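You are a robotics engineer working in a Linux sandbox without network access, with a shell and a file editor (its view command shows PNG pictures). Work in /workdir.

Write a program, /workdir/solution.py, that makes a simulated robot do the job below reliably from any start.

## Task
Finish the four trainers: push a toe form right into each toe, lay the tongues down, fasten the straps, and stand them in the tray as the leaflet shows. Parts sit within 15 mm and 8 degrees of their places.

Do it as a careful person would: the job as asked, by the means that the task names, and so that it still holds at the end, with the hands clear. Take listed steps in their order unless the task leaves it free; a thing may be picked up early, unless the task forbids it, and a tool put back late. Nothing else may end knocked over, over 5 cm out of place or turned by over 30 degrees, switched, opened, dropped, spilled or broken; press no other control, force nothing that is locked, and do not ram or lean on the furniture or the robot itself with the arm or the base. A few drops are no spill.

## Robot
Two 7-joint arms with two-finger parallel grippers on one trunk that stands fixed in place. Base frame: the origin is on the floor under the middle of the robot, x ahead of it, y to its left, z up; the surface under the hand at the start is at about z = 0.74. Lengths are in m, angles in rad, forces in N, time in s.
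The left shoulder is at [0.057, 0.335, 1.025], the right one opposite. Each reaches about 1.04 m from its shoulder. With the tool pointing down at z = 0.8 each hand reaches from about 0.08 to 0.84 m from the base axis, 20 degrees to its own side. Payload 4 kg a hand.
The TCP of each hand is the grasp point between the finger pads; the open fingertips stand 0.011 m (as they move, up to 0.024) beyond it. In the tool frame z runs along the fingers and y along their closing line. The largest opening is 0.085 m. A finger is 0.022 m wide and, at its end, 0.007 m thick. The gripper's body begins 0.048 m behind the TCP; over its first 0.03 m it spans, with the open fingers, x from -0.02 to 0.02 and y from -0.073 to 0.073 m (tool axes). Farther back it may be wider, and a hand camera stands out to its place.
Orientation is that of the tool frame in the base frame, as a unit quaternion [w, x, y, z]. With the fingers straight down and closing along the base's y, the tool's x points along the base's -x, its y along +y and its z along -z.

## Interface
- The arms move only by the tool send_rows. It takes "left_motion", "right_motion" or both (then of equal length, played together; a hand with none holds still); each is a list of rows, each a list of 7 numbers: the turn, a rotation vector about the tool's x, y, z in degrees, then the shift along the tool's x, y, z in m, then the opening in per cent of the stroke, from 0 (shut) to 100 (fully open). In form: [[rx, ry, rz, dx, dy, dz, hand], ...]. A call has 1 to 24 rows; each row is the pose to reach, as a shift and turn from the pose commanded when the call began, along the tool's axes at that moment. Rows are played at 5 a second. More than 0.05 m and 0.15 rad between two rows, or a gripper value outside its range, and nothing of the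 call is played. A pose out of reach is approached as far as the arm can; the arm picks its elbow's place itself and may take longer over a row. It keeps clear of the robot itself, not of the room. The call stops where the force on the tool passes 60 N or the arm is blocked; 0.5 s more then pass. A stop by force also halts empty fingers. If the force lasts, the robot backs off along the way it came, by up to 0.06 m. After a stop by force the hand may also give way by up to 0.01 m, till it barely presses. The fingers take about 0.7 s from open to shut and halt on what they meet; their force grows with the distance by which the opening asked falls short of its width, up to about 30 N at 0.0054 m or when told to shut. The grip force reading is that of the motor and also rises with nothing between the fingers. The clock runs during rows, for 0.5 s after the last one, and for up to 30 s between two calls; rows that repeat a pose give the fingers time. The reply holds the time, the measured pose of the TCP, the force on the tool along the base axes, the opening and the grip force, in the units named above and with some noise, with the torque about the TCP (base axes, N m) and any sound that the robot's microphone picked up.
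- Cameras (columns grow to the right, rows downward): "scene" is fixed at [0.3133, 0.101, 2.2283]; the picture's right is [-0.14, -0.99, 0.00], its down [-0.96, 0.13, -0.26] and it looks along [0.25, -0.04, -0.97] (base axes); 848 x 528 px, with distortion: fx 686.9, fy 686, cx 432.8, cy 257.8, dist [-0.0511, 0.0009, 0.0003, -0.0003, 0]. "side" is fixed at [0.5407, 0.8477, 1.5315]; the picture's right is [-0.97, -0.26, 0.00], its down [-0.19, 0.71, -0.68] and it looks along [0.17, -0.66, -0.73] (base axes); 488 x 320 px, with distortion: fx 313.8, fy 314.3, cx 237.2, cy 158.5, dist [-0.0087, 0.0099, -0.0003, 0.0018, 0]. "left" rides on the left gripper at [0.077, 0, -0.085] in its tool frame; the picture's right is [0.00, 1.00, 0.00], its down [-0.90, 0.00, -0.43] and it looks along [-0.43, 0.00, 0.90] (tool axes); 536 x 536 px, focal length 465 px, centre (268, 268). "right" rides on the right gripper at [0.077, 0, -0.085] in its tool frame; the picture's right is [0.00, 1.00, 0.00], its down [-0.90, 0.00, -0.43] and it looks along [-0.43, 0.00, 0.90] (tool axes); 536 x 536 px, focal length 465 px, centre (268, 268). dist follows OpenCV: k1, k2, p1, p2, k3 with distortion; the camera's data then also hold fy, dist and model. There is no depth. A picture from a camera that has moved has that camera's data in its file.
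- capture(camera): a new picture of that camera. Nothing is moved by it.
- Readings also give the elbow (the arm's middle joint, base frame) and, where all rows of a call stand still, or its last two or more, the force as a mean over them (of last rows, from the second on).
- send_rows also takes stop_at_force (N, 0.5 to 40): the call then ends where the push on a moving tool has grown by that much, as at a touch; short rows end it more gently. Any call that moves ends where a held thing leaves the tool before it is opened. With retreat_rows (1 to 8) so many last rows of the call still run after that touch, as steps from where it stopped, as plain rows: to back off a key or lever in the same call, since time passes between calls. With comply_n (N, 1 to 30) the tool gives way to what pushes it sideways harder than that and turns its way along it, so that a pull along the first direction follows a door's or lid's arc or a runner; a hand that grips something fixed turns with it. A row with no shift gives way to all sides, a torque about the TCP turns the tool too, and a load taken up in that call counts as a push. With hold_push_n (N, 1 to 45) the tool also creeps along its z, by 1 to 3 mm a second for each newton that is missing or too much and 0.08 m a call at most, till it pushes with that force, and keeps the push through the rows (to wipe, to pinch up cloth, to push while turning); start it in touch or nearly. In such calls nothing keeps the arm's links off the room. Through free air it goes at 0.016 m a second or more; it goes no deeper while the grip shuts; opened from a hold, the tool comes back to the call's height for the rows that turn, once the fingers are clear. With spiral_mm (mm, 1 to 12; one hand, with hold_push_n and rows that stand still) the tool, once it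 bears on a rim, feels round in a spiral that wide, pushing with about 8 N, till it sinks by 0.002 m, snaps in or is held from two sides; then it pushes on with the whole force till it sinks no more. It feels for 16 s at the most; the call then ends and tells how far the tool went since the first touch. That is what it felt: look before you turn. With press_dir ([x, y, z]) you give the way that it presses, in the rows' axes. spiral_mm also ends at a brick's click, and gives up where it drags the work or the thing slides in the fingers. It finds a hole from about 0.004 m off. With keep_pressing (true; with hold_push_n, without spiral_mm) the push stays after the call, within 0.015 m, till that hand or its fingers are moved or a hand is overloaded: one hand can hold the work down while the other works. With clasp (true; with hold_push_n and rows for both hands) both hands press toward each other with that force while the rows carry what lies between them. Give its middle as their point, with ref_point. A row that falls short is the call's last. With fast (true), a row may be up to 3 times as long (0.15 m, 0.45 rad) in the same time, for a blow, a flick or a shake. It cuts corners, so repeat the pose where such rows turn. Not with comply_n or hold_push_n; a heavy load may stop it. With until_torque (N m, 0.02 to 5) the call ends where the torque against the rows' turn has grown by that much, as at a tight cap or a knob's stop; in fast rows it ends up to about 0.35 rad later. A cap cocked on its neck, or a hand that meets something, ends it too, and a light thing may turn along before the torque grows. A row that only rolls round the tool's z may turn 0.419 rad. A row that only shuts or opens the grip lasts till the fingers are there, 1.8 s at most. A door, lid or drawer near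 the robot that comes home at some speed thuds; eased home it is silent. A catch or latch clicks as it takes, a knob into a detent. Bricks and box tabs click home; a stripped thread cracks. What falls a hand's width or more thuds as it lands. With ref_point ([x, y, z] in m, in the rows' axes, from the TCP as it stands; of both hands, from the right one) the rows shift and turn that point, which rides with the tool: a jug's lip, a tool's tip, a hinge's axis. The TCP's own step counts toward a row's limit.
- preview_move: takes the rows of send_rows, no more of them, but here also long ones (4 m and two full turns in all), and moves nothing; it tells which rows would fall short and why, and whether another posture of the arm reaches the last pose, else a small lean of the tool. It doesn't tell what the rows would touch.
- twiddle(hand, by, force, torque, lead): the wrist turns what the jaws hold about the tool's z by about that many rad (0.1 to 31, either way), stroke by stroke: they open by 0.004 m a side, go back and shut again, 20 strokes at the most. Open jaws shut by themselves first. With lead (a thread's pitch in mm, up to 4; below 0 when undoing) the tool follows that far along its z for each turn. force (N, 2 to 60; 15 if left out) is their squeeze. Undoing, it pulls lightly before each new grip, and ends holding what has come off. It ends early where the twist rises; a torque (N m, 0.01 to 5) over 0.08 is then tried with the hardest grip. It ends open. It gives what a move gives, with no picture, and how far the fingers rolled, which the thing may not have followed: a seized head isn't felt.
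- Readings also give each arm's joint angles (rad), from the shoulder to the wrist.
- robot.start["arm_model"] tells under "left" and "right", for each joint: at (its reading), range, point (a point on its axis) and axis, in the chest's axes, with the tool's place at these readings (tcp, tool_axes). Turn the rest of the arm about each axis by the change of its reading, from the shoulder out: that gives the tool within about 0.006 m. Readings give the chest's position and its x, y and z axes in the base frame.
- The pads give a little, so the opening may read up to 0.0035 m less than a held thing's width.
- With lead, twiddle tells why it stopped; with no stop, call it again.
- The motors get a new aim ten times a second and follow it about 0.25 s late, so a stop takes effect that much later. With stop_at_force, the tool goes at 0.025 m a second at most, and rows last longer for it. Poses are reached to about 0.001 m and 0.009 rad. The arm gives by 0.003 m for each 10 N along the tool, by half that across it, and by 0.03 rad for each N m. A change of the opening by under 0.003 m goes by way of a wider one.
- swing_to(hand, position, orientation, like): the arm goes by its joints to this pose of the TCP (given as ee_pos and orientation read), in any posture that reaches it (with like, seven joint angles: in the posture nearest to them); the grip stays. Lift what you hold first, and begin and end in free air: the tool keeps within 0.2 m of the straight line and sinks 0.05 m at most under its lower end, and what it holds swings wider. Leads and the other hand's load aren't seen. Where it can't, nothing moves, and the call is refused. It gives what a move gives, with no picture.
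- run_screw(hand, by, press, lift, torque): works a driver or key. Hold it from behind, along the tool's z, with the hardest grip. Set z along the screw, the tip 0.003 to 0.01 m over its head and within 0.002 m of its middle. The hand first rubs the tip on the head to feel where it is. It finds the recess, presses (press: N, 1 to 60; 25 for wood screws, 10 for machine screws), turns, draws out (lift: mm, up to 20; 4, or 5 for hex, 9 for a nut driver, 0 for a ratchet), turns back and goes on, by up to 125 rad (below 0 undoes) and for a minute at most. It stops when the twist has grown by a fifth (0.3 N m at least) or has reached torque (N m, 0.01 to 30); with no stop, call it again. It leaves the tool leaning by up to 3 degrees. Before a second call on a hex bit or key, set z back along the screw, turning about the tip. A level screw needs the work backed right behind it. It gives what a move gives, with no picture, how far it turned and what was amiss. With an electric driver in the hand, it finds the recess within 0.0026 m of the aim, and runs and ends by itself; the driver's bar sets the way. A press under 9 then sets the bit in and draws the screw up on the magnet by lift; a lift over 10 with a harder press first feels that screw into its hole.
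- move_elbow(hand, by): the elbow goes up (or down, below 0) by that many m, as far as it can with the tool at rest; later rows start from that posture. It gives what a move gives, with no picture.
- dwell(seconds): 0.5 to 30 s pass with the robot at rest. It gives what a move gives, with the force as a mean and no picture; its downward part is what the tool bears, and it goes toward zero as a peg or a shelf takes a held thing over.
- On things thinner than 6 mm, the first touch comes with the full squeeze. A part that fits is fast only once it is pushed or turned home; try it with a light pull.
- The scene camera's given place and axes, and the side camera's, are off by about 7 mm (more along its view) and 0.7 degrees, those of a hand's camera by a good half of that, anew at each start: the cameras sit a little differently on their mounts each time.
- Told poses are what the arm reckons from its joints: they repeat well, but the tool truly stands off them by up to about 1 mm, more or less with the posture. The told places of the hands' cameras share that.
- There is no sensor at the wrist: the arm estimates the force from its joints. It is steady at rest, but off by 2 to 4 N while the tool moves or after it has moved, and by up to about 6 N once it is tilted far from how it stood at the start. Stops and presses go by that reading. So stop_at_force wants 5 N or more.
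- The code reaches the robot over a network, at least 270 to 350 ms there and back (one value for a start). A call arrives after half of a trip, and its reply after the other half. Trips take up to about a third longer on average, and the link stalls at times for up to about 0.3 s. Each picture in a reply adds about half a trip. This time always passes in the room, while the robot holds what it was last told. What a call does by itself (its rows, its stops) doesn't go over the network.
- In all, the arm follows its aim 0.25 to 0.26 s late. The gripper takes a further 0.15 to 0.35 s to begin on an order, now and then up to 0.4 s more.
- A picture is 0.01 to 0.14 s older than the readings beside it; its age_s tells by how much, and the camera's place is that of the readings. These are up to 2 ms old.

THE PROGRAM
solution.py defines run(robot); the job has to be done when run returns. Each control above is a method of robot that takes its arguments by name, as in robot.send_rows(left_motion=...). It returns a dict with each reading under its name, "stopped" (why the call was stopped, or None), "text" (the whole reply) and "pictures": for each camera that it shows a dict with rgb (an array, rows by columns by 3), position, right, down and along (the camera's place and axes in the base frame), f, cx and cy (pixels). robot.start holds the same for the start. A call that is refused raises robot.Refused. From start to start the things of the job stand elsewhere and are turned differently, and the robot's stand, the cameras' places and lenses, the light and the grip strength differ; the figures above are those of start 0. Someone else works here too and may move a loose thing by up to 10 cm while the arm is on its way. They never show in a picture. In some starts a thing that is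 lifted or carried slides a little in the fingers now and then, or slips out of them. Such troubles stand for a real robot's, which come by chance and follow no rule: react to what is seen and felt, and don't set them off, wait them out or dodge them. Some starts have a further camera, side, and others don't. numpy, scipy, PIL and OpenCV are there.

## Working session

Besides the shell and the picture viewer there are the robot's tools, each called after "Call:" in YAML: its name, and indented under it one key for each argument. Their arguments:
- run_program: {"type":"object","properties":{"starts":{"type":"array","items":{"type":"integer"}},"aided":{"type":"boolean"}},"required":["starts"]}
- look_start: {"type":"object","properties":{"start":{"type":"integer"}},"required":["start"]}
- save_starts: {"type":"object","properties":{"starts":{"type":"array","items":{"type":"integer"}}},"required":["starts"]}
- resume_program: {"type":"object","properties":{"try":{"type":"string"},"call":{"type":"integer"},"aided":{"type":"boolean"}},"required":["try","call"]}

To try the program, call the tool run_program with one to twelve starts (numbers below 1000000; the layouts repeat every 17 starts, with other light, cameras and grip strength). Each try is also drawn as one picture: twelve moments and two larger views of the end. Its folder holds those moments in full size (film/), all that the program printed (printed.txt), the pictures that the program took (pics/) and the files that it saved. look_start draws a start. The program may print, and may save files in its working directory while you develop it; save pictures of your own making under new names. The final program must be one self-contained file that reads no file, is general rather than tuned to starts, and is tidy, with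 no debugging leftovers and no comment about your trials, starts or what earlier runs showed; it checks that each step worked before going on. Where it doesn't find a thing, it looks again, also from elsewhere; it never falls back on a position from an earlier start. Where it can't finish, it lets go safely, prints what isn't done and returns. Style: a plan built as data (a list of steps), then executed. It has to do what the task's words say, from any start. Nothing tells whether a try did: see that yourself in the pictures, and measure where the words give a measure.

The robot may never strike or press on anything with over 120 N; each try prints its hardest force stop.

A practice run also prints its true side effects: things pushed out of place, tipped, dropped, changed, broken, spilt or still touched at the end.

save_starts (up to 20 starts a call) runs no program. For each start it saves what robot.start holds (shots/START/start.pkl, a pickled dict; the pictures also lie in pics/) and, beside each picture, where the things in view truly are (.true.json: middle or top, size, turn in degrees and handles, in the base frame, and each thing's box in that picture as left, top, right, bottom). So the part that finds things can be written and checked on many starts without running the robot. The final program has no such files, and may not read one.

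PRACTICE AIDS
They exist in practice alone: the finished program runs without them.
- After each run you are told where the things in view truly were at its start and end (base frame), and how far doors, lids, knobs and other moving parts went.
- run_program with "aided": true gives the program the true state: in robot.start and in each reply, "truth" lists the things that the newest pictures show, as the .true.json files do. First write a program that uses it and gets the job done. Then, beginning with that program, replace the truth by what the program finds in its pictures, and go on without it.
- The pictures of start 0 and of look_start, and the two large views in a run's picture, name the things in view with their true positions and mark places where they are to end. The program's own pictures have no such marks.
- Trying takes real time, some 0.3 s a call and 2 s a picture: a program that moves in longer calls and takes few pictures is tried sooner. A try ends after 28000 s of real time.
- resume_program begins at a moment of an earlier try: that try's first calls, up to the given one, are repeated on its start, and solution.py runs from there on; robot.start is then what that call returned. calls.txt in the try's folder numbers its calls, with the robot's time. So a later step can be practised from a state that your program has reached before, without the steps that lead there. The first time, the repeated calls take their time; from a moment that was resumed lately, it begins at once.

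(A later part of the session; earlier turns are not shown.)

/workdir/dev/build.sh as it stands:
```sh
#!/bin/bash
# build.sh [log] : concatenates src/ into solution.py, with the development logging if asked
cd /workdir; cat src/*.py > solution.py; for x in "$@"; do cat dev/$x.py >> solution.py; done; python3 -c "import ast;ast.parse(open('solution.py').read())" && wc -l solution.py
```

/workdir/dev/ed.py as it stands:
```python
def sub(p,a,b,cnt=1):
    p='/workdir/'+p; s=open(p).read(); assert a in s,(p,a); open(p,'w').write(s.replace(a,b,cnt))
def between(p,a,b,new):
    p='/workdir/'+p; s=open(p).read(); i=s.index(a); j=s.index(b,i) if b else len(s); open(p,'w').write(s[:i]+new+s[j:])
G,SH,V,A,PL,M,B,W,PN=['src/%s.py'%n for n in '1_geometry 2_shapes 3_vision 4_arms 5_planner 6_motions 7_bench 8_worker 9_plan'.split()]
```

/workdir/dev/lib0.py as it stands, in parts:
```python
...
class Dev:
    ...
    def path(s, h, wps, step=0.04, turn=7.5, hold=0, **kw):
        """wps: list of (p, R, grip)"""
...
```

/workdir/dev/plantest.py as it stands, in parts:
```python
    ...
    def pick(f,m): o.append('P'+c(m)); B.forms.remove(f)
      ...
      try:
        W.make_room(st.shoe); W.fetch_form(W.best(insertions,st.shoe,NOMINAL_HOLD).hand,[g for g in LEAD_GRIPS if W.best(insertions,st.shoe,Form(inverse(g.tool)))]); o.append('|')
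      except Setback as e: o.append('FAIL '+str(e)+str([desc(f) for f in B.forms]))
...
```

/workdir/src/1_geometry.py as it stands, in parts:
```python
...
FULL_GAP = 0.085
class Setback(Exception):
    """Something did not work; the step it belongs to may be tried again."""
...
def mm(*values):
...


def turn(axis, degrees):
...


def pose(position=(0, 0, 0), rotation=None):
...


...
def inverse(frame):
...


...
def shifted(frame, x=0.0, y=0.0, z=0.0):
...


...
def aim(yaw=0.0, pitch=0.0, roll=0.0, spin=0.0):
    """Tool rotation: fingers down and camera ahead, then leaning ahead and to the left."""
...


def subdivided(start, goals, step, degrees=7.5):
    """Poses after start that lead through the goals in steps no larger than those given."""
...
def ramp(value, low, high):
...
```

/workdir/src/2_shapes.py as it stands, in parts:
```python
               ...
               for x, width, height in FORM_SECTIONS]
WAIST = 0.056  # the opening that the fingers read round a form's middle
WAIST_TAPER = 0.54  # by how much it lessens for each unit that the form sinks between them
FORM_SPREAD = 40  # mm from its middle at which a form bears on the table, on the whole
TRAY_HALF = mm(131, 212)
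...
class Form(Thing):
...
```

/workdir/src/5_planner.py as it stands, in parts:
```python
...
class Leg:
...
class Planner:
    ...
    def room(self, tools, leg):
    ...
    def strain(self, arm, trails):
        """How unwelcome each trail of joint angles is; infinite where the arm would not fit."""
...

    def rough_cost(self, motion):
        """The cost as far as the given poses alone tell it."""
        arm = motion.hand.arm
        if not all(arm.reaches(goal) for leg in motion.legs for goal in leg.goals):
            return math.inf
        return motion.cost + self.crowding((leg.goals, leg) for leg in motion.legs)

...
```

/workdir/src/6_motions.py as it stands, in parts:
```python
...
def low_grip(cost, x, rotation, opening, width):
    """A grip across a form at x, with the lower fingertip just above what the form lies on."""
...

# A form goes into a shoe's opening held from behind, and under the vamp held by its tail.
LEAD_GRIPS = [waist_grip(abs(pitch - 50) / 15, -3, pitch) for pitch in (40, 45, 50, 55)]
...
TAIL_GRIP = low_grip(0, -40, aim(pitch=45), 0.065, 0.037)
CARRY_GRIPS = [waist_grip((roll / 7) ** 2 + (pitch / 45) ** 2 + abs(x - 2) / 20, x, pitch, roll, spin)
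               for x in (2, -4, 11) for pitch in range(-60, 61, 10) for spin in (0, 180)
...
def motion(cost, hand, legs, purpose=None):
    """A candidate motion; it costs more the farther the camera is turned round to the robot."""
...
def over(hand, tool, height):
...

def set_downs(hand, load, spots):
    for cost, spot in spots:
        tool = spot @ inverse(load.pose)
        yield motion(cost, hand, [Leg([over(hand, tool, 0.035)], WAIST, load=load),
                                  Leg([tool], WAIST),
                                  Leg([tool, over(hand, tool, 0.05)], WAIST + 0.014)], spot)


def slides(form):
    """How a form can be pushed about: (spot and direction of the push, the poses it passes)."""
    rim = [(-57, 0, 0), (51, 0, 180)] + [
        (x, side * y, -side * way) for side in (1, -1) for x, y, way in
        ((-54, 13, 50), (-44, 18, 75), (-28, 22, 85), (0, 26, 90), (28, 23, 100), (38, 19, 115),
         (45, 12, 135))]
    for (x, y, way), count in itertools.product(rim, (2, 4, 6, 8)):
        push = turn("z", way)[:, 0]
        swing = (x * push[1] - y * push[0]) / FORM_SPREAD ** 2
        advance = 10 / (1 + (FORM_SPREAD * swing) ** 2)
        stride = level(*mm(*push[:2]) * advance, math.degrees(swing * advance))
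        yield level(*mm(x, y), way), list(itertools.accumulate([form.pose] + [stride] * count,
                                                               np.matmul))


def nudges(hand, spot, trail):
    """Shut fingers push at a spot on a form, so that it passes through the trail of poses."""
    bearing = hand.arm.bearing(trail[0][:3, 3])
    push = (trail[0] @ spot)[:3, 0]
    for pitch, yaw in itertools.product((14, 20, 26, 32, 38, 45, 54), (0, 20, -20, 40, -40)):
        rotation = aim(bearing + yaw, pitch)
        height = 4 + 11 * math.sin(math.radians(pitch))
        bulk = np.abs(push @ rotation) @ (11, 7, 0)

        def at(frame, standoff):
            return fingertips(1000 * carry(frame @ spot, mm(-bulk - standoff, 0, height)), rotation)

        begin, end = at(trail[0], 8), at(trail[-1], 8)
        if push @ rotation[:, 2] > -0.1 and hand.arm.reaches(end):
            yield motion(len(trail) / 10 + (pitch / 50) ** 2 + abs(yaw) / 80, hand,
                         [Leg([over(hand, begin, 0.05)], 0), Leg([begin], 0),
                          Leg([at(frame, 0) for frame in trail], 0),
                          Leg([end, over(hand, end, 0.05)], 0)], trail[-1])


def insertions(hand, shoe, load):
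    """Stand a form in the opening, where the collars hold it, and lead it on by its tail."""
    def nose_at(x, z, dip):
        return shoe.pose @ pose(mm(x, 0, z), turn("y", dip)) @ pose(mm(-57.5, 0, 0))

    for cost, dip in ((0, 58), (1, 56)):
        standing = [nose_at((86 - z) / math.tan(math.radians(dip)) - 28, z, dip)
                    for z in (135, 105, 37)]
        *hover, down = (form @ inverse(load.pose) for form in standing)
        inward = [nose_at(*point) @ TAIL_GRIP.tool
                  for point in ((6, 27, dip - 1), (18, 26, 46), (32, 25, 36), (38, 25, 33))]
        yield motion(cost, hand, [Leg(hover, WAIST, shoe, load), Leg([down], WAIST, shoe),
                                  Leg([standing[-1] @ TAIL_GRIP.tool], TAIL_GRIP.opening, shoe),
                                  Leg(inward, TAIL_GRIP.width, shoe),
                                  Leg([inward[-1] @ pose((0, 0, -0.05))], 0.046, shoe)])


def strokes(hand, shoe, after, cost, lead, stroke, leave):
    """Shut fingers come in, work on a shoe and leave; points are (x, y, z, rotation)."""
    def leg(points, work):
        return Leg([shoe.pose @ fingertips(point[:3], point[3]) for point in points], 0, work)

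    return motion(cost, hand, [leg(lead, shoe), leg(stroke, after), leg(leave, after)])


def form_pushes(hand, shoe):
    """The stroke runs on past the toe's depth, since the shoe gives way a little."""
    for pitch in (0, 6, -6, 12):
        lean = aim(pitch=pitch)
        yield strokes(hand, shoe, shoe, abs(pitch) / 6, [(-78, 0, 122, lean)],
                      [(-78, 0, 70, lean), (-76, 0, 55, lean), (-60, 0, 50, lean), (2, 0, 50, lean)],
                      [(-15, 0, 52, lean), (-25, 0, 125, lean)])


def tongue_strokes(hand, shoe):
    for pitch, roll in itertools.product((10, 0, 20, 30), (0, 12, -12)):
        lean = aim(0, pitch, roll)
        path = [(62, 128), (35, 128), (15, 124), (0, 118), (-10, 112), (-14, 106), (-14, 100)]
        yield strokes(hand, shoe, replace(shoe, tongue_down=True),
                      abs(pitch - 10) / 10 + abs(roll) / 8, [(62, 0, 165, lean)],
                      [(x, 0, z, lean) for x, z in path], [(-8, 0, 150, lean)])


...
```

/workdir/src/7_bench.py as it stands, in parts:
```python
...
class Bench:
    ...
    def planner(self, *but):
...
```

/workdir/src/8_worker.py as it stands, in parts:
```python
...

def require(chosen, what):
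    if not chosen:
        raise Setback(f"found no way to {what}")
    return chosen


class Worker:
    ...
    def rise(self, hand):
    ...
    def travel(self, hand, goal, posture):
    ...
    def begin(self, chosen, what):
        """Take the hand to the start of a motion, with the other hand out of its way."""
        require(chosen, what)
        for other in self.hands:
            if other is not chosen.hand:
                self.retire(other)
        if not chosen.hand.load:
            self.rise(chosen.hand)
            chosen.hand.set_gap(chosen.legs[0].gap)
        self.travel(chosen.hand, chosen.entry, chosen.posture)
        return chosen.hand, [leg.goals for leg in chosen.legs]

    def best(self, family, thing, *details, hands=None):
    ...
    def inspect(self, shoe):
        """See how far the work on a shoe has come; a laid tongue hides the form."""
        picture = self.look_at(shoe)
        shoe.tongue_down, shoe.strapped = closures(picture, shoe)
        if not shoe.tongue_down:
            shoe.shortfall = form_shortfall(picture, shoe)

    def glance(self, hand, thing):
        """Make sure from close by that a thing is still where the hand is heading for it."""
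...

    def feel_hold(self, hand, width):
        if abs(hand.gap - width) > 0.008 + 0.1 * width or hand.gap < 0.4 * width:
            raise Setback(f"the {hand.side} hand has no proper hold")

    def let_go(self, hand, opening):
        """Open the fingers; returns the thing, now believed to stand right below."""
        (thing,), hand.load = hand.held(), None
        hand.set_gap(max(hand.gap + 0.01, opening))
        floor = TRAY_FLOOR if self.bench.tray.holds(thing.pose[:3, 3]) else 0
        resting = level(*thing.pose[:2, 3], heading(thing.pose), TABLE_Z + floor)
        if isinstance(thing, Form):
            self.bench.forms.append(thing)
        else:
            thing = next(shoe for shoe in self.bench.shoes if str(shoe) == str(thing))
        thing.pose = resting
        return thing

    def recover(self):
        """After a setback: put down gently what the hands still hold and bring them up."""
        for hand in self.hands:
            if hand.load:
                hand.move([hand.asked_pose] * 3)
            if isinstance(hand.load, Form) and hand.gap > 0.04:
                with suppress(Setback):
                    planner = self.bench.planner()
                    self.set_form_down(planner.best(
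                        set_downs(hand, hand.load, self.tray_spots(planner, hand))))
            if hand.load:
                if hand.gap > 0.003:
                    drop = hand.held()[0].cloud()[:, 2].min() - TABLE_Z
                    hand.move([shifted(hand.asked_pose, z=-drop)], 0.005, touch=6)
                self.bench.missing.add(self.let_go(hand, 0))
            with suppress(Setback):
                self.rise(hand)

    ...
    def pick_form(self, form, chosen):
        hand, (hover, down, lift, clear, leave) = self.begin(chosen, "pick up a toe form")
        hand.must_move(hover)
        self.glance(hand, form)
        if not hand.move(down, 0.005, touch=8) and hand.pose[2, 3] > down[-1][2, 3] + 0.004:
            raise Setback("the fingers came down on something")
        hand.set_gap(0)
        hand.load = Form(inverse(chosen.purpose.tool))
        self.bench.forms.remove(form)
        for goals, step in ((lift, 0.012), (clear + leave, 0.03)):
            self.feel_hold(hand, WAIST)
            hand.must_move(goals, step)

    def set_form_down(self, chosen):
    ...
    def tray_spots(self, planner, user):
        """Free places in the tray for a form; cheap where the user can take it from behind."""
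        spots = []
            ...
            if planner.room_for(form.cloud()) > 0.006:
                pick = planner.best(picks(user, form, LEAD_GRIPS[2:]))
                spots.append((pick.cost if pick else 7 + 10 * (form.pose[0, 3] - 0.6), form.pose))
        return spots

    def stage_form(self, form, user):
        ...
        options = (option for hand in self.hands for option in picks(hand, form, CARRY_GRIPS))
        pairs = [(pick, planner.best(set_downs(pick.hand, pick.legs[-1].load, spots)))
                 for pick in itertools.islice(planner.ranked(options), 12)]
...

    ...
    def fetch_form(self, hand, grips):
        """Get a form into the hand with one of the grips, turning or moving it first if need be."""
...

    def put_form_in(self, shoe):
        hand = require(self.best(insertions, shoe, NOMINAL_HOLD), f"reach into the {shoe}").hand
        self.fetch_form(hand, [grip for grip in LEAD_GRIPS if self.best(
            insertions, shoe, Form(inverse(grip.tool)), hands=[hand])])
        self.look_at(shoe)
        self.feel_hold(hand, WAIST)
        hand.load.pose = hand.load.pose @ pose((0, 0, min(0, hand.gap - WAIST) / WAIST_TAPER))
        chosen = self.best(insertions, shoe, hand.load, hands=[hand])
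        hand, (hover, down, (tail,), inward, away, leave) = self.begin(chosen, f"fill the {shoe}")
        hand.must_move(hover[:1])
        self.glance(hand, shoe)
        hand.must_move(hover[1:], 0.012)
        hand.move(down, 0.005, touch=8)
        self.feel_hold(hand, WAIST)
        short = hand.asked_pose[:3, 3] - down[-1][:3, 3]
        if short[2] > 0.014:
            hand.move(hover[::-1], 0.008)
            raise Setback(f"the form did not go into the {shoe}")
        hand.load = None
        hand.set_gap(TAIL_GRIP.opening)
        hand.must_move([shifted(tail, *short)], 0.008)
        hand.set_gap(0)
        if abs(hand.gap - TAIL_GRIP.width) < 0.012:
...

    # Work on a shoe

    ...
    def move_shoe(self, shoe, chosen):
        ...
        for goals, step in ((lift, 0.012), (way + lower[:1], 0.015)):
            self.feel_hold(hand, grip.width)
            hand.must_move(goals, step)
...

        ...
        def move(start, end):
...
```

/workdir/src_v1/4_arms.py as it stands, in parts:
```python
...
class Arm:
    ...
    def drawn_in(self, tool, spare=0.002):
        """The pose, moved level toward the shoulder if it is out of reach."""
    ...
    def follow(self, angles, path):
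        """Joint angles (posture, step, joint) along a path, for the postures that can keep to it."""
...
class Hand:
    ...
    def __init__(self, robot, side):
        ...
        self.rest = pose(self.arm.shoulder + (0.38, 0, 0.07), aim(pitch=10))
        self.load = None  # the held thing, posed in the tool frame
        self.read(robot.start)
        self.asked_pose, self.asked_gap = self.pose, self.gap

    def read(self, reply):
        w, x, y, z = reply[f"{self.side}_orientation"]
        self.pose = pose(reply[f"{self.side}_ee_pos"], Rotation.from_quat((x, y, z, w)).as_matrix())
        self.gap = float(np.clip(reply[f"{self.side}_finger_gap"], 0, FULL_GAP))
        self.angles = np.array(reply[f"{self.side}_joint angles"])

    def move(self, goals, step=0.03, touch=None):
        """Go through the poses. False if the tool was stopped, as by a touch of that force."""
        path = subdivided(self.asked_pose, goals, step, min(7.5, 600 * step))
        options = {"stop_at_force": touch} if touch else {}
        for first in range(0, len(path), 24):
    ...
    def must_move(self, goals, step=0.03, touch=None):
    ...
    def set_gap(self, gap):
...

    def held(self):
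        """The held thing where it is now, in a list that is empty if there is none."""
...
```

View /workdir/v/show.png

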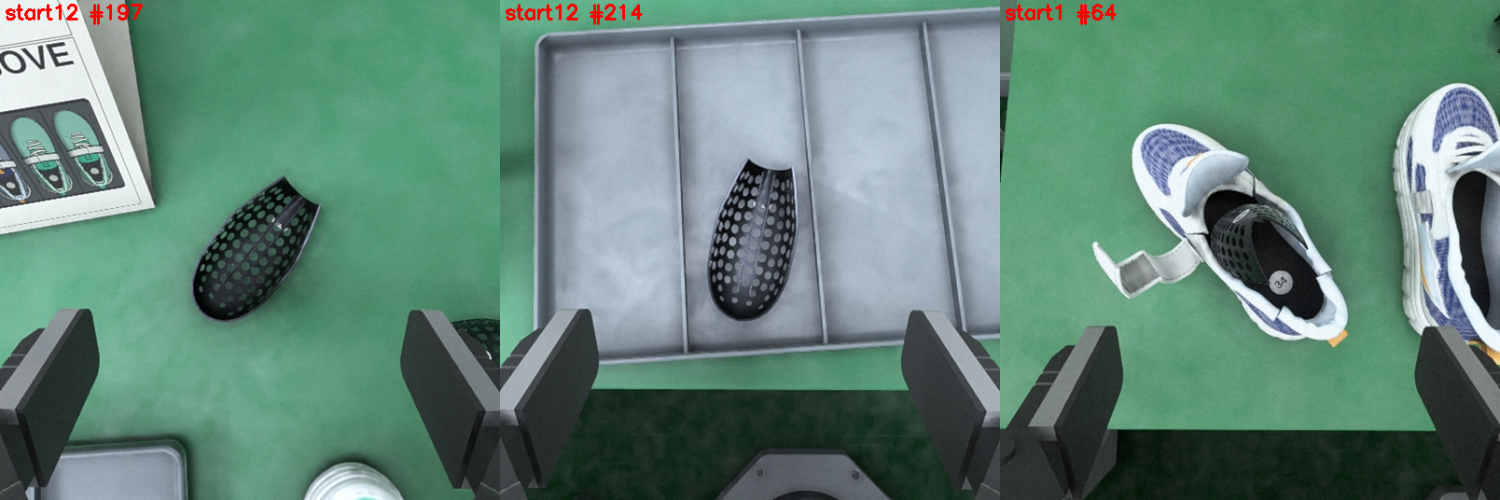

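```bash
cd /workdir && for r in 018_start12 017_start12 009_start12; do echo == $r; grep -E "INHAND|pick_form|left the|thud|move_shoe" runs/$r/printed.txt | cut -c1-170 | head -24; done
```

```text
== 018_start12
#24 t73 pick_form form [left cost 0.5 at [0.892 0.48  0.815] yaw 5 tilt 30 roll -0]
#41 t121 pick_form form [left cost 1.6 at [0.591 0.017 0.819] yaw 34 tilt 50 roll 0]
      INHAND #53 t152 travel:1342 l [0.581 0.531 1.025] g52.0 F[-1.4, -2.5, 0.3] inhand [ 2. -0. -8.] dtilt 0 dyaw -0
#81 t218 pick_form form [left cost 1.4 at [0.826 0.267 0.815] yaw -66 tilt 40 roll 0]
      INHAND #96 t256 put_form_in:1619 l [0.636 0.54  0.861] g53.7 F[-0.9, -1.3, 2.7] inhand [-9. -1. -5.] dtilt -39 dyaw -0
      INHAND #100 t270 travel:1342 l [0.686 0.139 0.98 ] g53.7 F[-1.5, -2.7, 1.3] inhand [-8. -1. -6.] dtilt 38 dyaw -0
      INHAND #102 t274 set_form_down:1519 l [0.687 0.139 0.78 ] g50.7 F[-1.1, -2.9, 0.8] inhand [ -0.   0. -10.] dtilt -0 dyaw -0
#125 t324 pick_form form [left cost 1.0 at [0.685 0.14  0.819] yaw -26 tilt 45 roll 0]
      INHAND #134 t344 travel:1342 l [0.539 0.262 1.016] g52.0 F[-1.3, -3.6, 0.2] inhand [ 1. -1. -8.] dtilt -0 dyaw 0
      INHAND #136 t350 travel:1342 l [0.566 0.383 1.028] g52.0 F[-1.4, -2.9, -0.1] inhand [ 1. -1. -1.] dtilt -0 dyaw -1
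#179 t446 pick_form form [right cost 1.0 at [ 0.906 -0.221  0.818] yaw 39 tilt 30 roll 5]
   #187 send_rows stopped in row 6 (right hand): the held thing left the tool; the commanded pose is now the measured one [-0.9, -0.3, -3.4]
      INHAND #187 t466 pick_form:1513 r [ 0.883 -0.222  0.958] g0.0 F[-0.9, -0.3, -3.4] inhand [ -65.  -13. -199.] dtilt 169 dyaw 105
#197 t487 pick_form form [right cost 3.2 at [ 0.919 -0.165  0.819] yaw -50 tilt 51 roll -9]
      INHAND #204 t506 pick_form:1513 r [ 0.919 -0.166  0.819] g58.1 F[1.3, -0.4, -2.6] inhand [ -4.   2. -10.] dtilt 169 dyaw 180
#312 t760 move_shoe green left trainer [right cost 3.0 at [ 0.611 -0.416  0.888] yaw 37 tilt 10 roll 0]
      INHAND #319 t779 move_shoe:1675 r [ 0.611 -0.416  0.829] g8.2 F[2.1, 1.0, 1.2] inhand [-2. -9. -0.] dtilt -0 dyaw -3
      INHAND #320 t781 move_shoe:1675 r [ 0.613 -0.359  0.828] g8.2 F[-1.9, 0.3, -1.5] inhand [-1. -9. 10.] dtilt 18 dyaw -2
== 017_start12
#24 t74 pick_form form [left cost 0.5 at [0.892 0.481 0.815] yaw 5 tilt 30 roll -0]
    self.pick_form(form, pick)
  File "solution.py", line 1513, in pick_form
== 009_start12
#24 t71 pick_form form [left cost 0.9 at [0.874 0.478 0.815] yaw 6 tilt 20 roll -0]
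#41 t122 pick_form form [left cost 1.2 at [0.54  0.124 0.819] yaw 4 tilt 45 roll 0]
#78 t201 pick_form form [left cost 1.8 at [0.839 0.303 0.821] yaw -92 tilt 16 roll -12]
#95 t246 pick_form form [left cost 1.9 at [0.639 0.125 0.819] yaw 5 tilt 45 roll 0]
   #103 send_rows stopped in row 1 (left hand): the held thing left the tool; the commanded pose is now the measured one [0.1, -2.6, -0.4]
#111 t281 pick_form form [right cost 4.1 at [ 0.871 -0.194  0.826] yaw 100 tilt 28 roll 20]
   #118 send_rows stopped in row 4 (right hand): the held thing left the tool; the commanded pose is now the measured one [-0.5, 0.6, -1.4]
#127 t324 pick_form form [right cost 2.1 at [ 0.843 -0.351  0.819] yaw -96 tilt 12 roll -12]
#144 t367 pick_form form [left cost 1.7 at [0.646 0.022 0.819] yaw 5 tilt 45 roll 0]
#183 t459 pick_form form [right cost 1.8 at [0.644 0.126 0.819] yaw 5 tilt 45 roll 0]
#218 t537 move_shoe green left trainer [right cost 2.6 at [ 0.611 -0.417  0.888] yaw 37 tilt 10 roll 0]
#235 t576 pick_form form [right cost 3.9 at [ 0.875 -0.175  0.825] yaw -83 tilt 22 roll -20]
   #242 send_rows stopped in row 5 (right hand): the held thing left the tool; the commanded pose is now the measured one [-0.3, -1.4, -1.8]
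#249 t613 pick_form form [right cost 3.9 at [ 0.871 -0.174  0.825] yaw -78 tilt 22 roll -20]
   #256 send_rows stopped in row 5 (right hand): the held thing left the tool; the commanded pose is now the measured one [-0.2, -0.2, -4.5]
#265 t653 pick_form form [right cost 3.9 at [ 0.87  -0.168  0.823] yaw -79 tilt 20 roll -20]
   #272 send_rows stopped in row 4 (right hand): the held thing left the tool; the commanded pose is now the measured one [-1.1, -0.6, -1.4]
#281 t694 pick_form form [right cost 5.3 at [ 0.89  -0.163  0.825] yaw -77 tilt 24 roll -24]
   #288 send_rows stopped in row 5 (right hand): the held thing left the tool; the commanded pose is now the measured one [-0.5, -1.5, -2.1]
#392 t958 move_shoe green left trainer None
#394 t961 move_shoe green left trainer None
#396 t964 move_shoe green left trainer None
#398 t967 move_shoe green left trainer None
#405 t979 move_shoe green left trainer [right cost 1.5 at [ 0.638 -0.395  0.864] yaw 23 tilt 5 roll 0]
```

```bash
cd /workdir && cp -r src src_v2 && python3 - <<'E'
import sys; sys.path.insert(0,'dev')
from ed import *
between(M,"# A form goes into a shoe's opening held","CARRY_GRIPS =",'''# Only a form that is held by its tail, from behind, can be led under a shoe's vamp.
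TAIL_GRIPS = [low_grip(cost, -38, aim(pitch=pitch), 0.064, TAIL) for cost, pitch in ((0, 46), (1, 42))]
NOMINAL_HOLD = Form(inverse(TAIL_GRIPS[0].tool))
''')
sub(SH,'''WAIST = 0.056  # the opening that the fingers read round a form's middle
WAIST_TAPER = 0.54  # by how much it lessens for each unit that the form sinks between them
''','''WAIST, TAIL = 0.056, 0.037  # the openings that the fingers read round a form's middle and rear
FORM_TAPER = 0.62  # by how much they lessen for each unit that the form slides down
''')
between(M,"def set_downs(","def slides(",'''def set_downs(hand, load, width, spots):
    for cost, spot in spots:
        tool = spot @ inverse(load.pose)
        yield motion(cost, hand, [Leg([over(hand, tool, 0.035)], width, load=load),
                                  Leg([tool], width),
                                  Leg([tool, over(hand, tool, 0.05)], width + 0.014)], spot)


''')
between(M,"    rim = [(-57, 0, 0)","    for (x, y, way), count",'''    rim = [(-57, 0, 0)] + [(x, side * y, -side * way) for side in (1, -1) for x, y, way in
                           ((-54, 13, 50), (-44, 18, 75), (-28, 22, 85), (0, 26, 90), (28, 23, 100))]
''')
between(M,"def insertions(","def strokes(",'''def insertions(hand, shoe, load):
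    """Lead a form nose first down between the collars and under the vamp, then let go of it."""
    def nose_at(x, z, dip):
        nose = pose(mm(x, 0, z), turn("y", dip))
        return shoe.pose @ nose @ pose(mm(-57.5, 0, 0)) @ inverse(load.pose)

    for cost, dip in ((0, 60), (0.5, 58), (1.5, 56)):
        *hover, down = (nose_at((86 - z) / math.tan(math.radians(dip)) - 27, z, dip)
                        for z in (135, 105, 37))
        inward = [nose_at(*point) for point in ((6, 28, 57), (18, 26, 46), (32, 25, 36), (38, 25, 33))]
        yield motion(cost, hand, [Leg(hover, TAIL, shoe, load), Leg([down], TAIL, shoe),
                                  Leg(inward, TAIL, shoe),
                                  Leg([inward[-1] @ pose((0, 0, -0.05))], TAIL + 0.009, shoe)])


''')
between(M,"    for pitch in (0, 6, -6, 12):","def tongue_strokes",'''    behind = np.clip(-22 - (shoe.shortfall or math.inf), -73, -60)
    for pitch in (0, 6, -6, 12):
        lean = aim(pitch=pitch)
        yield strokes(hand, shoe, shoe, abs(pitch) / 6, [(behind, 0, 122, lean)],
                      [(behind, 0, 56, lean), (behind + 15, 0, 50, lean), (2, 0, 50, lean)],
                      [(-15, 0, 52, lean), (-25, 0, 125, lean)])


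''')
sub(A,'''        self.load = None  # the held thing, posed in the tool frame
''','''        self.load = self.grip = None  # the held thing, posed in the tool frame, and how it is held
''')
sub(A,'''        self.read(robot.start)
        self.asked_pose, self.asked_gap = self.pose, self.gap

    def read(self, reply):
        w, x, y, z = reply[f"{self.side}_orientation"]
        self.pose = pose(reply[f"{self.side}_ee_pos"], Rotation.from_quat((x, y, z, w)).as_matrix())
        self.gap = float(np.clip(reply[f"{self.side}_finger_gap"], 0, FULL_GAP))
        self.angles = np.array(reply[f"{self.side}_joint angles"])
''','''        self.read(robot.start)
        self.asked_pose, self.asked_gap = self.pose, self.gap

    def read(self, reply):
        """Take in the readings. A form tapers, so the opening tells how far it has slid down."""
        w, x, y, z = reply[f"{self.side}_orientation"]
        tool = pose(reply[f"{self.side}_ee_pos"], Rotation.from_quat((x, y, z, w)).as_matrix())
        gap = float(np.clip(reply[f"{self.side}_finger_gap"], 0, FULL_GAP))
        if isinstance(self.load, Form) and abs(gap - self.gap) < 0.012:
            upward = (tool[2, :3] + self.pose[2, :3]) / 2
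            self.load = Form(shifted(self.load.pose, *upward * (gap - self.gap) / FORM_TAPER))
        self.pose, self.gap, self.angles = tool, gap, np.array(reply[f"{self.side}_joint angles"])
''')
sub(A,'''    def held(self):''','''    def take(self, thing, grip):
        self.set_gap(0)
        self.load, self.grip = replace(thing, pose=inverse(grip.tool)), grip

    def feel_hold(self):
        if abs(self.gap - self.grip.width) > min(0.005 + 0.1 * self.grip.width, 0.6 * self.grip.width):
            raise Setback(f"the {self.side} hand has no proper hold")

    def held(self):''')
between(W,"    def feel_hold(","    def let_go(","")
sub(W,"hand.gap > 0.04:","hand.gap > 0.02:")
sub(W,"set_downs(hand, hand.load, self.tray_spots(planner, hand))","set_downs(hand, hand.load, hand.gap, self.tray_spots(planner, hand))")
sub(W,'''        hand.set_gap(0)
        hand.load = Form(inverse(chosen.purpose.tool))
''','''        hand.take(form, chosen.purpose)
''')
sub(W,"self.feel_hold(hand, WAIST)","hand.feel_hold()",9)
sub(W,"self.feel_hold(hand, grip.width)","hand.feel_hold()",9)
sub(W,'''        hand.set_gap(0)
        hand.load = replace(shoe, pose=inverse(grip.tool))
''','''        hand.take(shoe, grip)
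''')
sub(W,"LEAD_GRIPS[2:]","TAIL_GRIPS[:1]")
sub(W,"set_downs(pick.hand, pick.legs[-1].load, spots)","set_downs(pick.hand, pick.legs[-1].load, WAIST, spots)")
between(W,"    def put_form_in(","    # Work on a shoe",'''    def put_form_in(self, shoe):
        hand = require(self.best(insertions, shoe, NOMINAL_HOLD), f"reach into the {shoe}").hand
        self.fetch_form(hand, [grip for grip in TAIL_GRIPS if self.best(
            insertions, shoe, Form(inverse(grip.tool)), hands=[hand])])
        planned = hand.load.pose
        _, (hover, *legs) = self.begin(self.best(insertions, shoe, hand.load, hands=[hand]),
                                       f"reach into the {shoe}")
        hand.must_move(hover[:1])
        self.glance(hand, shoe)
        hand.must_move(hover[1:], 0.012)
        hand.feel_hold()
        down, inward, away, leave = (goals @ planned @ inverse(hand.load.pose) for goals in legs)
        if not hand.move(down, 0.005, touch=8) and hand.pose[2, 3] > down[-1][2, 3] + 0.008:
            hand.move(hover[::-1], 0.008)
            raise Setback(f"the form did not go into the {shoe}")
        hand.move(inward, 0.005, touch=12)
        hand.load, shoe.shortfall = None, math.inf
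        hand.set_gap(hand.gap + 0.009)
        hand.must_move([hand.asked_pose @ inverse(inward[-1]) @ away[0]], 0.008)
        self.rise(hand)

''')
sub(W,"down, inward, away, leave = (goals","down, inward, away, _ = (goals")
sub(W,'''        if not shoe.tongue_down:
            shoe.shortfall''','''        if shoe.shortfall is not None and not shoe.tongue_down:
            shoe.shortfall''')
E
sed -i 's/LEAD_GRIPS/TAIL_GRIPS/g' dev/plantest.py; cat dev/plantest.py dev/planall.sh
```

```text
import sys; sys.path.insert(0,'/workdir/dev')
from env import *
c=lambda m: ' - ' if m is None else f'{m.hand.side[0]}{m.cost:.1f}'
for s in map(int,sys.argv[1:]):
    R,shoes,forms,tray,table=layout(s); W=Worker(R); B=W.bench; B.table,B.shoes,B.forms,B.tray=table,shoes,forms,tray
    B.leaflet=Leaflet(pickle.load(open('/workdir/dev/leaflets.pkl','rb'))[s]); B.leaflet.pose[0,3]=max(B.leaflet.pose[0,3],0.915)
    o=[]; t0=time.time()
    W.look_at=lambda t:None
    def pick(f,m): o.append('P'+c(m)); B.forms.remove(f)
    def down(m): o.append('D'+c(m)); B.forms.append(Form(m.purpose))
    def nudge(f,m): o.append('N'+c(m)+f'({apart(f.pose,m.purpose)[1]:.0f})'); f.pose=m.purpose
    def mv(sh,m): o.append('M'+c(m)+f'[{m.purpose[0].width*1000:.0f},{apart(sh.pose,m.purpose[1])[0]*1000:.0f},h{(m.legs[3].goals[0][2,3]-m.legs[1].goals[0][2,3])*1000:.0f}]'); sh.pose=m.purpose[1]
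    W.pick_form,W.set_form_down,W.nudge_form,W.move_shoe=pick,down,nudge,mv
    plan=make_plan(W)
    for st in plan[:4]:
      try:
        W.make_room(st.shoe); W.fetch_form(W.best(insertions,st.shoe,NOMINAL_HOLD).hand,[g for g in TAIL_GRIPS if W.best(insertions,st.shoe,Form(inverse(g.tool)))]); o.append('|')
      except Setback as e: o.append('FAIL '+str(e)+str([desc(f) for f in B.forms]))
    t1=time.time()
    for sh in shoes: sh.shortfall=0; sh.tongue_down=sh.strapped=True
    for st in plan[-4:]:
        while not W.stands_in_bay(st.shoe): W.put_in_tray(st.shoe)
    print(s,' '.join(o),f'{t1-t0:.0f}s {time.time()-t1:.0f}s',flush=True)
#!/bin/bash
cd /workdir; export OMP_NUM_THREADS=1 OPENBLAS_NUM_THREADS=1
echo ${@:-$(seq 0 16)} | tr ' ' '\n' | xargs -P2 -I{} sh -c 'python3 dev/plantest.py {} 2>&1 | tail -1' | sort -n
```

```bash
cd /workdir && python3 - <<'E'
import sys; sys.path.insert(0,'dev')
from ed import *
sub(A,"self.load = Form(shifted(self.load.pose, *upward * (gap - self.gap) / FORM_TAPER))","self.load.pose = shifted(self.load.pose, *upward * (gap - self.gap) / FORM_TAPER)")
E
time dev/planall.sh
```

```text
0 Pl0.3 Dl3.0 Pl0.8 | Pl0.6 Dl1.0 Pl0.4 | Nr6.5(13) Nr1.6(57) Pr0.9 Dr7.7 Pr0.7 Dr2.1 Pr0.5 | Nr5.9(14) Pr5.2 Dr1.7 Pr0.7 | Mr1.3[73,390,h125] Mr1.1[73,147,h40] Ml2.0[73,418,h125] Ml1.1[73,168,h40] 10s 0s
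1 Ml0.1[73,40,h8] Pl1.6 Dl1.5 Pl0.4 | Nl3.0(13) Nl2.7(28) Pl1.0 Dl1.2 Pl0.4 | Pr0.1 | Nr2.2(28) Nr1.6(42) Pr1.0 Dr8.2 Pr0.7 Dr2.1 Pr0.6 | Mr1.3[73,407,h125] Mr1.1[73,130,h40] Ml2.1[73,415,h125] Ml1.1[73,123,h40] 18s 0s
2 Pl0.5 Dl1.0 Pl0.5 | Nl1.1(42) Pl0.9 Dl5.4 Pl3.3 | Pr0.2 | Nr0.9(42) Pr0.3 Dr0.9 Pr0.5 | Mr1.4[73,414,h125] Mr1.1[73,142,h40] Ml2.1[73,406,h125] Ml1.1[73,141,h40] 7s 0s
3 Pl2.5 Dl7.6 Pr0.7 Dr2.0 Pl0.5 | Nl1.5(42) Pl2.4 | Pr2.0 Dr3.4 Pr0.7 | Nr1.4(28) Pr0.6 Dr1.1 Pr0.5 | Mr1.3[73,394,h125] Mr1.1[73,127,h40] Ml2.0[73,451,h125] Ml1.1[73,159,h40] 6s 0s
4 Pl0.0 | Nl2.1(14) Nl1.2(42) Pl0.5 Dl7.7 Pl0.7 Dl2.0 Pl0.5 | Nr2.3(38) Pr1.5 Dr1.6 Pr0.5 | Nr1.2(42) Pr0.5 Dr7.7 Pl0.7 Dl2.1 Pr0.5 | Mr1.5[73,356,h125] Mr1.1[73,140,h40] Ml2.1[73,448,h125] Ml1.1[73,136,h40] 13s 0s
5 Pl0.0 | Nr2.2(38) Nr1.8(52) Pr1.0 Dr1.2 FAIL got no toe form into the hand['form (0.892,0.302,0.740,-89)', 'form (0.940,-0.404,0.740,-175)', 'form (0.713,0.133,0.745,1)'] Pr0.5 | Pr1.1 Dr7.7 Pl0.7 Dl2.1 Pr0.4 | Mr1.4[73,406,h125] Mr1.1[73,149,h40] Ml2.0[73,356,h125] Ml1.1[73,126,h40] 31s 0s
6 Ml0.1[73,36,h8] Nl2.3(39) Pl1.5 Dl9.0 Pr0.8 Dr2.1 Pl0.6 | Pr0.5 Dr1.0 Pl0.4 | Nr2.6(38) Nr1.9(28) Pr0.1 | FAIL got no toe form into the hand['form (0.893,0.297,0.740,-91)'] Mr1.4[73,369,h125] Mr1.1[73,137,h40] Ml2.0[73,358,h125] Ml1.1[73,121,h40] 44s 0s
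7 Pl0.3 | Nl4.0(42) Pl2.3 Dl8.2 Pl1.1 Dl2.1 Pl0.5 | Pr0.8 Dr1.3 Pr0.4 | Nr1.2(43) Pr0.5 Dr7.7 Pl0.7 Dl2.1 Pr0.4 | Mr0.4[73,252,h40] Ml1.4[73,208,h35] Mr1.7[73,378,h40] Ml1.7[73,104,h35] Ml1.4[73,448,h125] Mr1.4[73,0,h35] Ml3.1[73,464,h125] 8s 3s
8 Pl0.4 Dl7.9 Pl0.7 Dl2.2 Pl0.6 | Nl2.2(57) Pl1.6 Dl8.2 Pl0.7 Dl2.2 Pl0.6 | Pr1.0 | FAIL got no toe form into the hand['form (0.900,-0.123,0.740,88)'] Mr1.5[73,387,h125] Mr1.1[73,129,h40] Ml2.1[73,415,h125] Ml1.1[73,143,h40] 29s 0s
9 Pl1.0 Dl5.8 Pl3.3 | Nl1.0(56) Pl0.4 Dl2.8 Pl0.7 | Nr1.5(57) Pr0.9 Dr7.6 Pr0.7 Dr2.1 Pr0.5 | Nr1.2(43) Pr1.0 Dr5.4 Pr3.3 | Mr1.3[73,370,h125] Mr1.1[73,125,h40] Ml2.2[73,486,h125] Ml1.1[73,141,h40] 11s 0s
10 Pl0.8 Dl8.3 Pl1.1 Dl2.1 Pl0.4 | Nl2.7(42) Pl2.0 Dl8.0 Pl0.7 Dl2.1 Pl0.4 | Pr1.1 Dr7.9 Pl0.7 Dl2.1 Pr0.4 | Nr4.0(38) Pr2.1 Dr1.9 Pr0.4 | Mr1.4[73,403,h125] Mr1.1[73,158,h40] Ml2.4[73,432,h125] Ml1.1[73,135,h40] 10s 0s
11 Pl3.3 Dl1.1 Pl0.4 | Nl1.2(56) Pl1.0 Dl5.8 Pl3.3 | Nr1.0(56) Pr0.4 Dr5.0 Pr3.3 | Nr1.9(42) Pr0.8 | Mr1.3[73,385,h125] Mr1.1[73,150,h40] Ml2.0[73,375,h125] Ml1.1[73,136,h40] 8s 0s
12 Pl1.0 Dl5.6 Pl3.3 | Nl1.1(42) Pl0.3 Dl0.8 Pl0.4 | Nr1.2(56) Pr0.6 Dr7.2 Pr0.7 Dr2.0 Pr0.5 | Mr3.5[8,60,h0] Nr2.1(57) Pr1.5 Dr3.2 Pr0.8 | Mr1.3[73,386,h125] Mr1.1[73,170,h40] Ml2.0[73,410,h125] Ml1.1[73,147,h40] 13s 0s
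13 Pl0.5 Dl8.0 Pl0.7 Dl2.2 Pl0.6 | Nl2.5(42) Pl1.5 Dl8.0 Pl0.7 Dl2.2 Pl0.6 | Pr0.9 Dr8.4 Pr0.8 Dr2.1 Pr0.6 | Nr1.5(56) Pr0.8 Dr8.1 Pl0.7 Dl2.2 Pr0.6 | Mr1.4[73,367,h125] Mr1.1[73,145,h40] Ml2.0[73,389,h125] Ml1.1[73,133,h40] 11s 0s
14 Nl1.6(28) Pl0.9 Dl7.6 Pl1.3 Dl3.1 Pl0.8 | Nl1.0(56) Pl0.3 Dl3.0 Pl0.8 | Nr1.2(28) Pr0.7 Dr1.2 Pr0.5 | Mr0.5[73,30,h8] Nr2.1(52) Pr1.1 Dr7.7 Pr0.7 Dr2.0 Pr0.5 | Mr1.4[73,367,h125] Mr1.1[73,125,h40] Ml2.0[73,415,h125] Ml1.1[73,149,h40] 14s 0s
15 Pl0.1 | Pl0.5 Dl7.1 Pl0.7 Dl2.1 Pl0.5 | Pr0.2 | Mr0.1[73,30,h8] Pl0.9 Dl7.5 Pl1.3 Dl3.1 Pr0.9 | Ml2.3[73,447,h40] Mr2.9[73,497,h40] Ml2.3[73,448,h125] Ml2.9[73,472,h125] 8s 0s
16 Pl4.5 Dl2.4 Pl0.4 | Nl1.2(56) Pl0.5 Dl7.7 Pl0.7 Dl2.0 Pl0.4 | Nr1.7(28) Pr1.0 Dr1.3 Pr0.5 | Nr3.4(43) Pr2.4 Dr7.5 Pr0.7 Dr2.1 Pr0.5 | Mr1.3[73,396,h125] Mr1.1[73,156,h40] Ml2.0[73,434,h125] Ml1.1[73,148,h40] 10s 0s
real	2m17.672s
user	4m22.676s
sys	0m1.042s
```

```bash
cd /workdir && python3 - <<'E'
import sys; sys.path.insert(0,'dev')
from ed import *
between(M,"    rim = [(-57, 0, 0)","    for (x, y, way), count",'''    rim = [(-57, 0, 0), (51, 0, 180)] + [
        (x, side * y, -side * way) for side in (1, -1) for x, y, way in
        ((-54, 13, 50), (-44, 18, 75), (-28, 22, 85), (0, 26, 90), (28, 23, 100), (38, 19, 115),
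         (45, 12, 135))]
''')
sub(M,'''    push = (trail[0] @ spot)[:3, 0]
''','''    push = (trail[0] @ spot)[:3, 0]
    cost = len(trail) / 10 + 8 * ramp(spot[0, 3], 0.025, 0.045)  # fingers slip off the round nose
''')
sub(M,"yield motion(len(trail) / 10 + (pitch","yield motion(cost + (pitch")
sub(PL,'''    def rough_cost(''','''    def low_way(self, motion):
        """A way to a motion's start that keeps the held thing low, if the arm can go it."""
        hand, goals = motion.hand, [goal for leg in motion.legs for goal in leg.goals]
        start, leg = hand.asked_pose, Leg([], hand.gap, load=hand.load)
        for top in start[2, 3] + np.arange(0, 0.16, 0.03):
            ends = [shifted(tool, z=max(0, top - tool[2, 3])) for tool in (start, goals[0])]
            way = [hand.arm.drawn_in(tool) for tool in subdivided(start, ends + goals[:1], 0.025, 7)]
            if self.room(subdivided(start, way, 0.012, 5), leg) > 0.008:
                trails = hand.arm.follow(hand.angles[None], subdivided(start, way + goals, 0.03))
                if len(trails) and self.strain(hand.arm, trails)[0] < 4:
                    return way
        return None

    def rough_cost(''')
sub(W,'''        if not chosen.hand.load:
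            self.rise(chosen.hand)
            chosen.hand.set_gap(chosen.legs[0].gap)
        self.travel(chosen.hand, chosen.entry, chosen.posture)
        return chosen.hand, [leg.goals for leg in chosen.legs]
''','''        if not hand.load:
            self.rise(hand)
            hand.set_gap(chosen.legs[0].gap)
        if hand.load and (way := self.bench.planner().low_way(chosen)):
            hand.must_move(way)
        else:
            self.travel(hand, chosen.entry, chosen.posture)
        return hand, [leg.goals for leg in chosen.legs]
''')
sub(W,'''        require(chosen, what)
        for other in self.hands:
            if other is not chosen.hand:''','''        hand = require(chosen, what).hand
        for other in self.hands:
            if other is not hand:''')
sub(W,'''hand, (hover, down, lift, clear, leave) = self.begin(chosen, "pick up a toe form")''','''hand, (hover, down, lift, *_) = self.begin(chosen, "pick up a toe form")''')
sub(W,'''        for goals, step in ((lift, 0.012), (clear + leave, 0.03)):
            hand.feel_hold()
            hand.must_move(goals, step)
''','''        hand.feel_hold()
        hand.must_move(lift, 0.012)
        hand.feel_hold()
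''')
E
dev/planall.sh 5 6 8; dev/build.sh log
```

```text
5 Pl0.0 | Nl7.2(37) Pl1.7 Dl1.5 Pl0.4 | Nr2.5(28) Pr0.7 Dr1.0 Pr0.5 | Nr1.2(57) Pr0.5 Dr7.9 Pl0.7 Dl2.1 Pr0.4 | Mr1.4[73,406,h125] Mr1.1[73,149,h40] Ml2.0[73,356,h125] Ml1.1[73,126,h40] 9s 0s
6 Ml0.1[73,36,h8] Nl2.3(39) Pl1.5 Dl9.0 Pr0.8 Dr2.1 Pl0.6 | Nl6.4(0) Nl1.8(43) Pl1.1 Dl8.3 Pr1.1 Dr2.1 Pl0.4 | Pr0.5 Dr1.0 Pr0.5 | Nr3.2(38) Nr1.9(28) Pr0.1 | Mr1.4[73,369,h125] Mr1.1[73,137,h40] Ml2.0[73,358,h125] Ml1.1[73,121,h40] 47s 0s
8 Pl0.4 Dl7.9 Pl0.7 Dl2.2 Pl0.6 | Nl2.2(57) Pl1.6 Dl8.2 Pl0.7 Dl2.2 Pl0.6 | Pr1.0 | Nr6.5(12) Nr1.9(28) Pr1.3 Dr1.3 Pr0.5 | Mr1.5[73,387,h125] Mr1.1[73,129,h40] Ml2.1[73,415,h125] Ml1.1[73,143,h40] 12s 0s
1920 solution.py
```

```bash
cd /workdir && ls runs | tail -4 && wc -l solution.py && grep -n "def low_way" solution.py
```

```text
017_start1
017_start12
018_start1
018_start12
1920 solution.py
987:    def low_way(self, motion):
```

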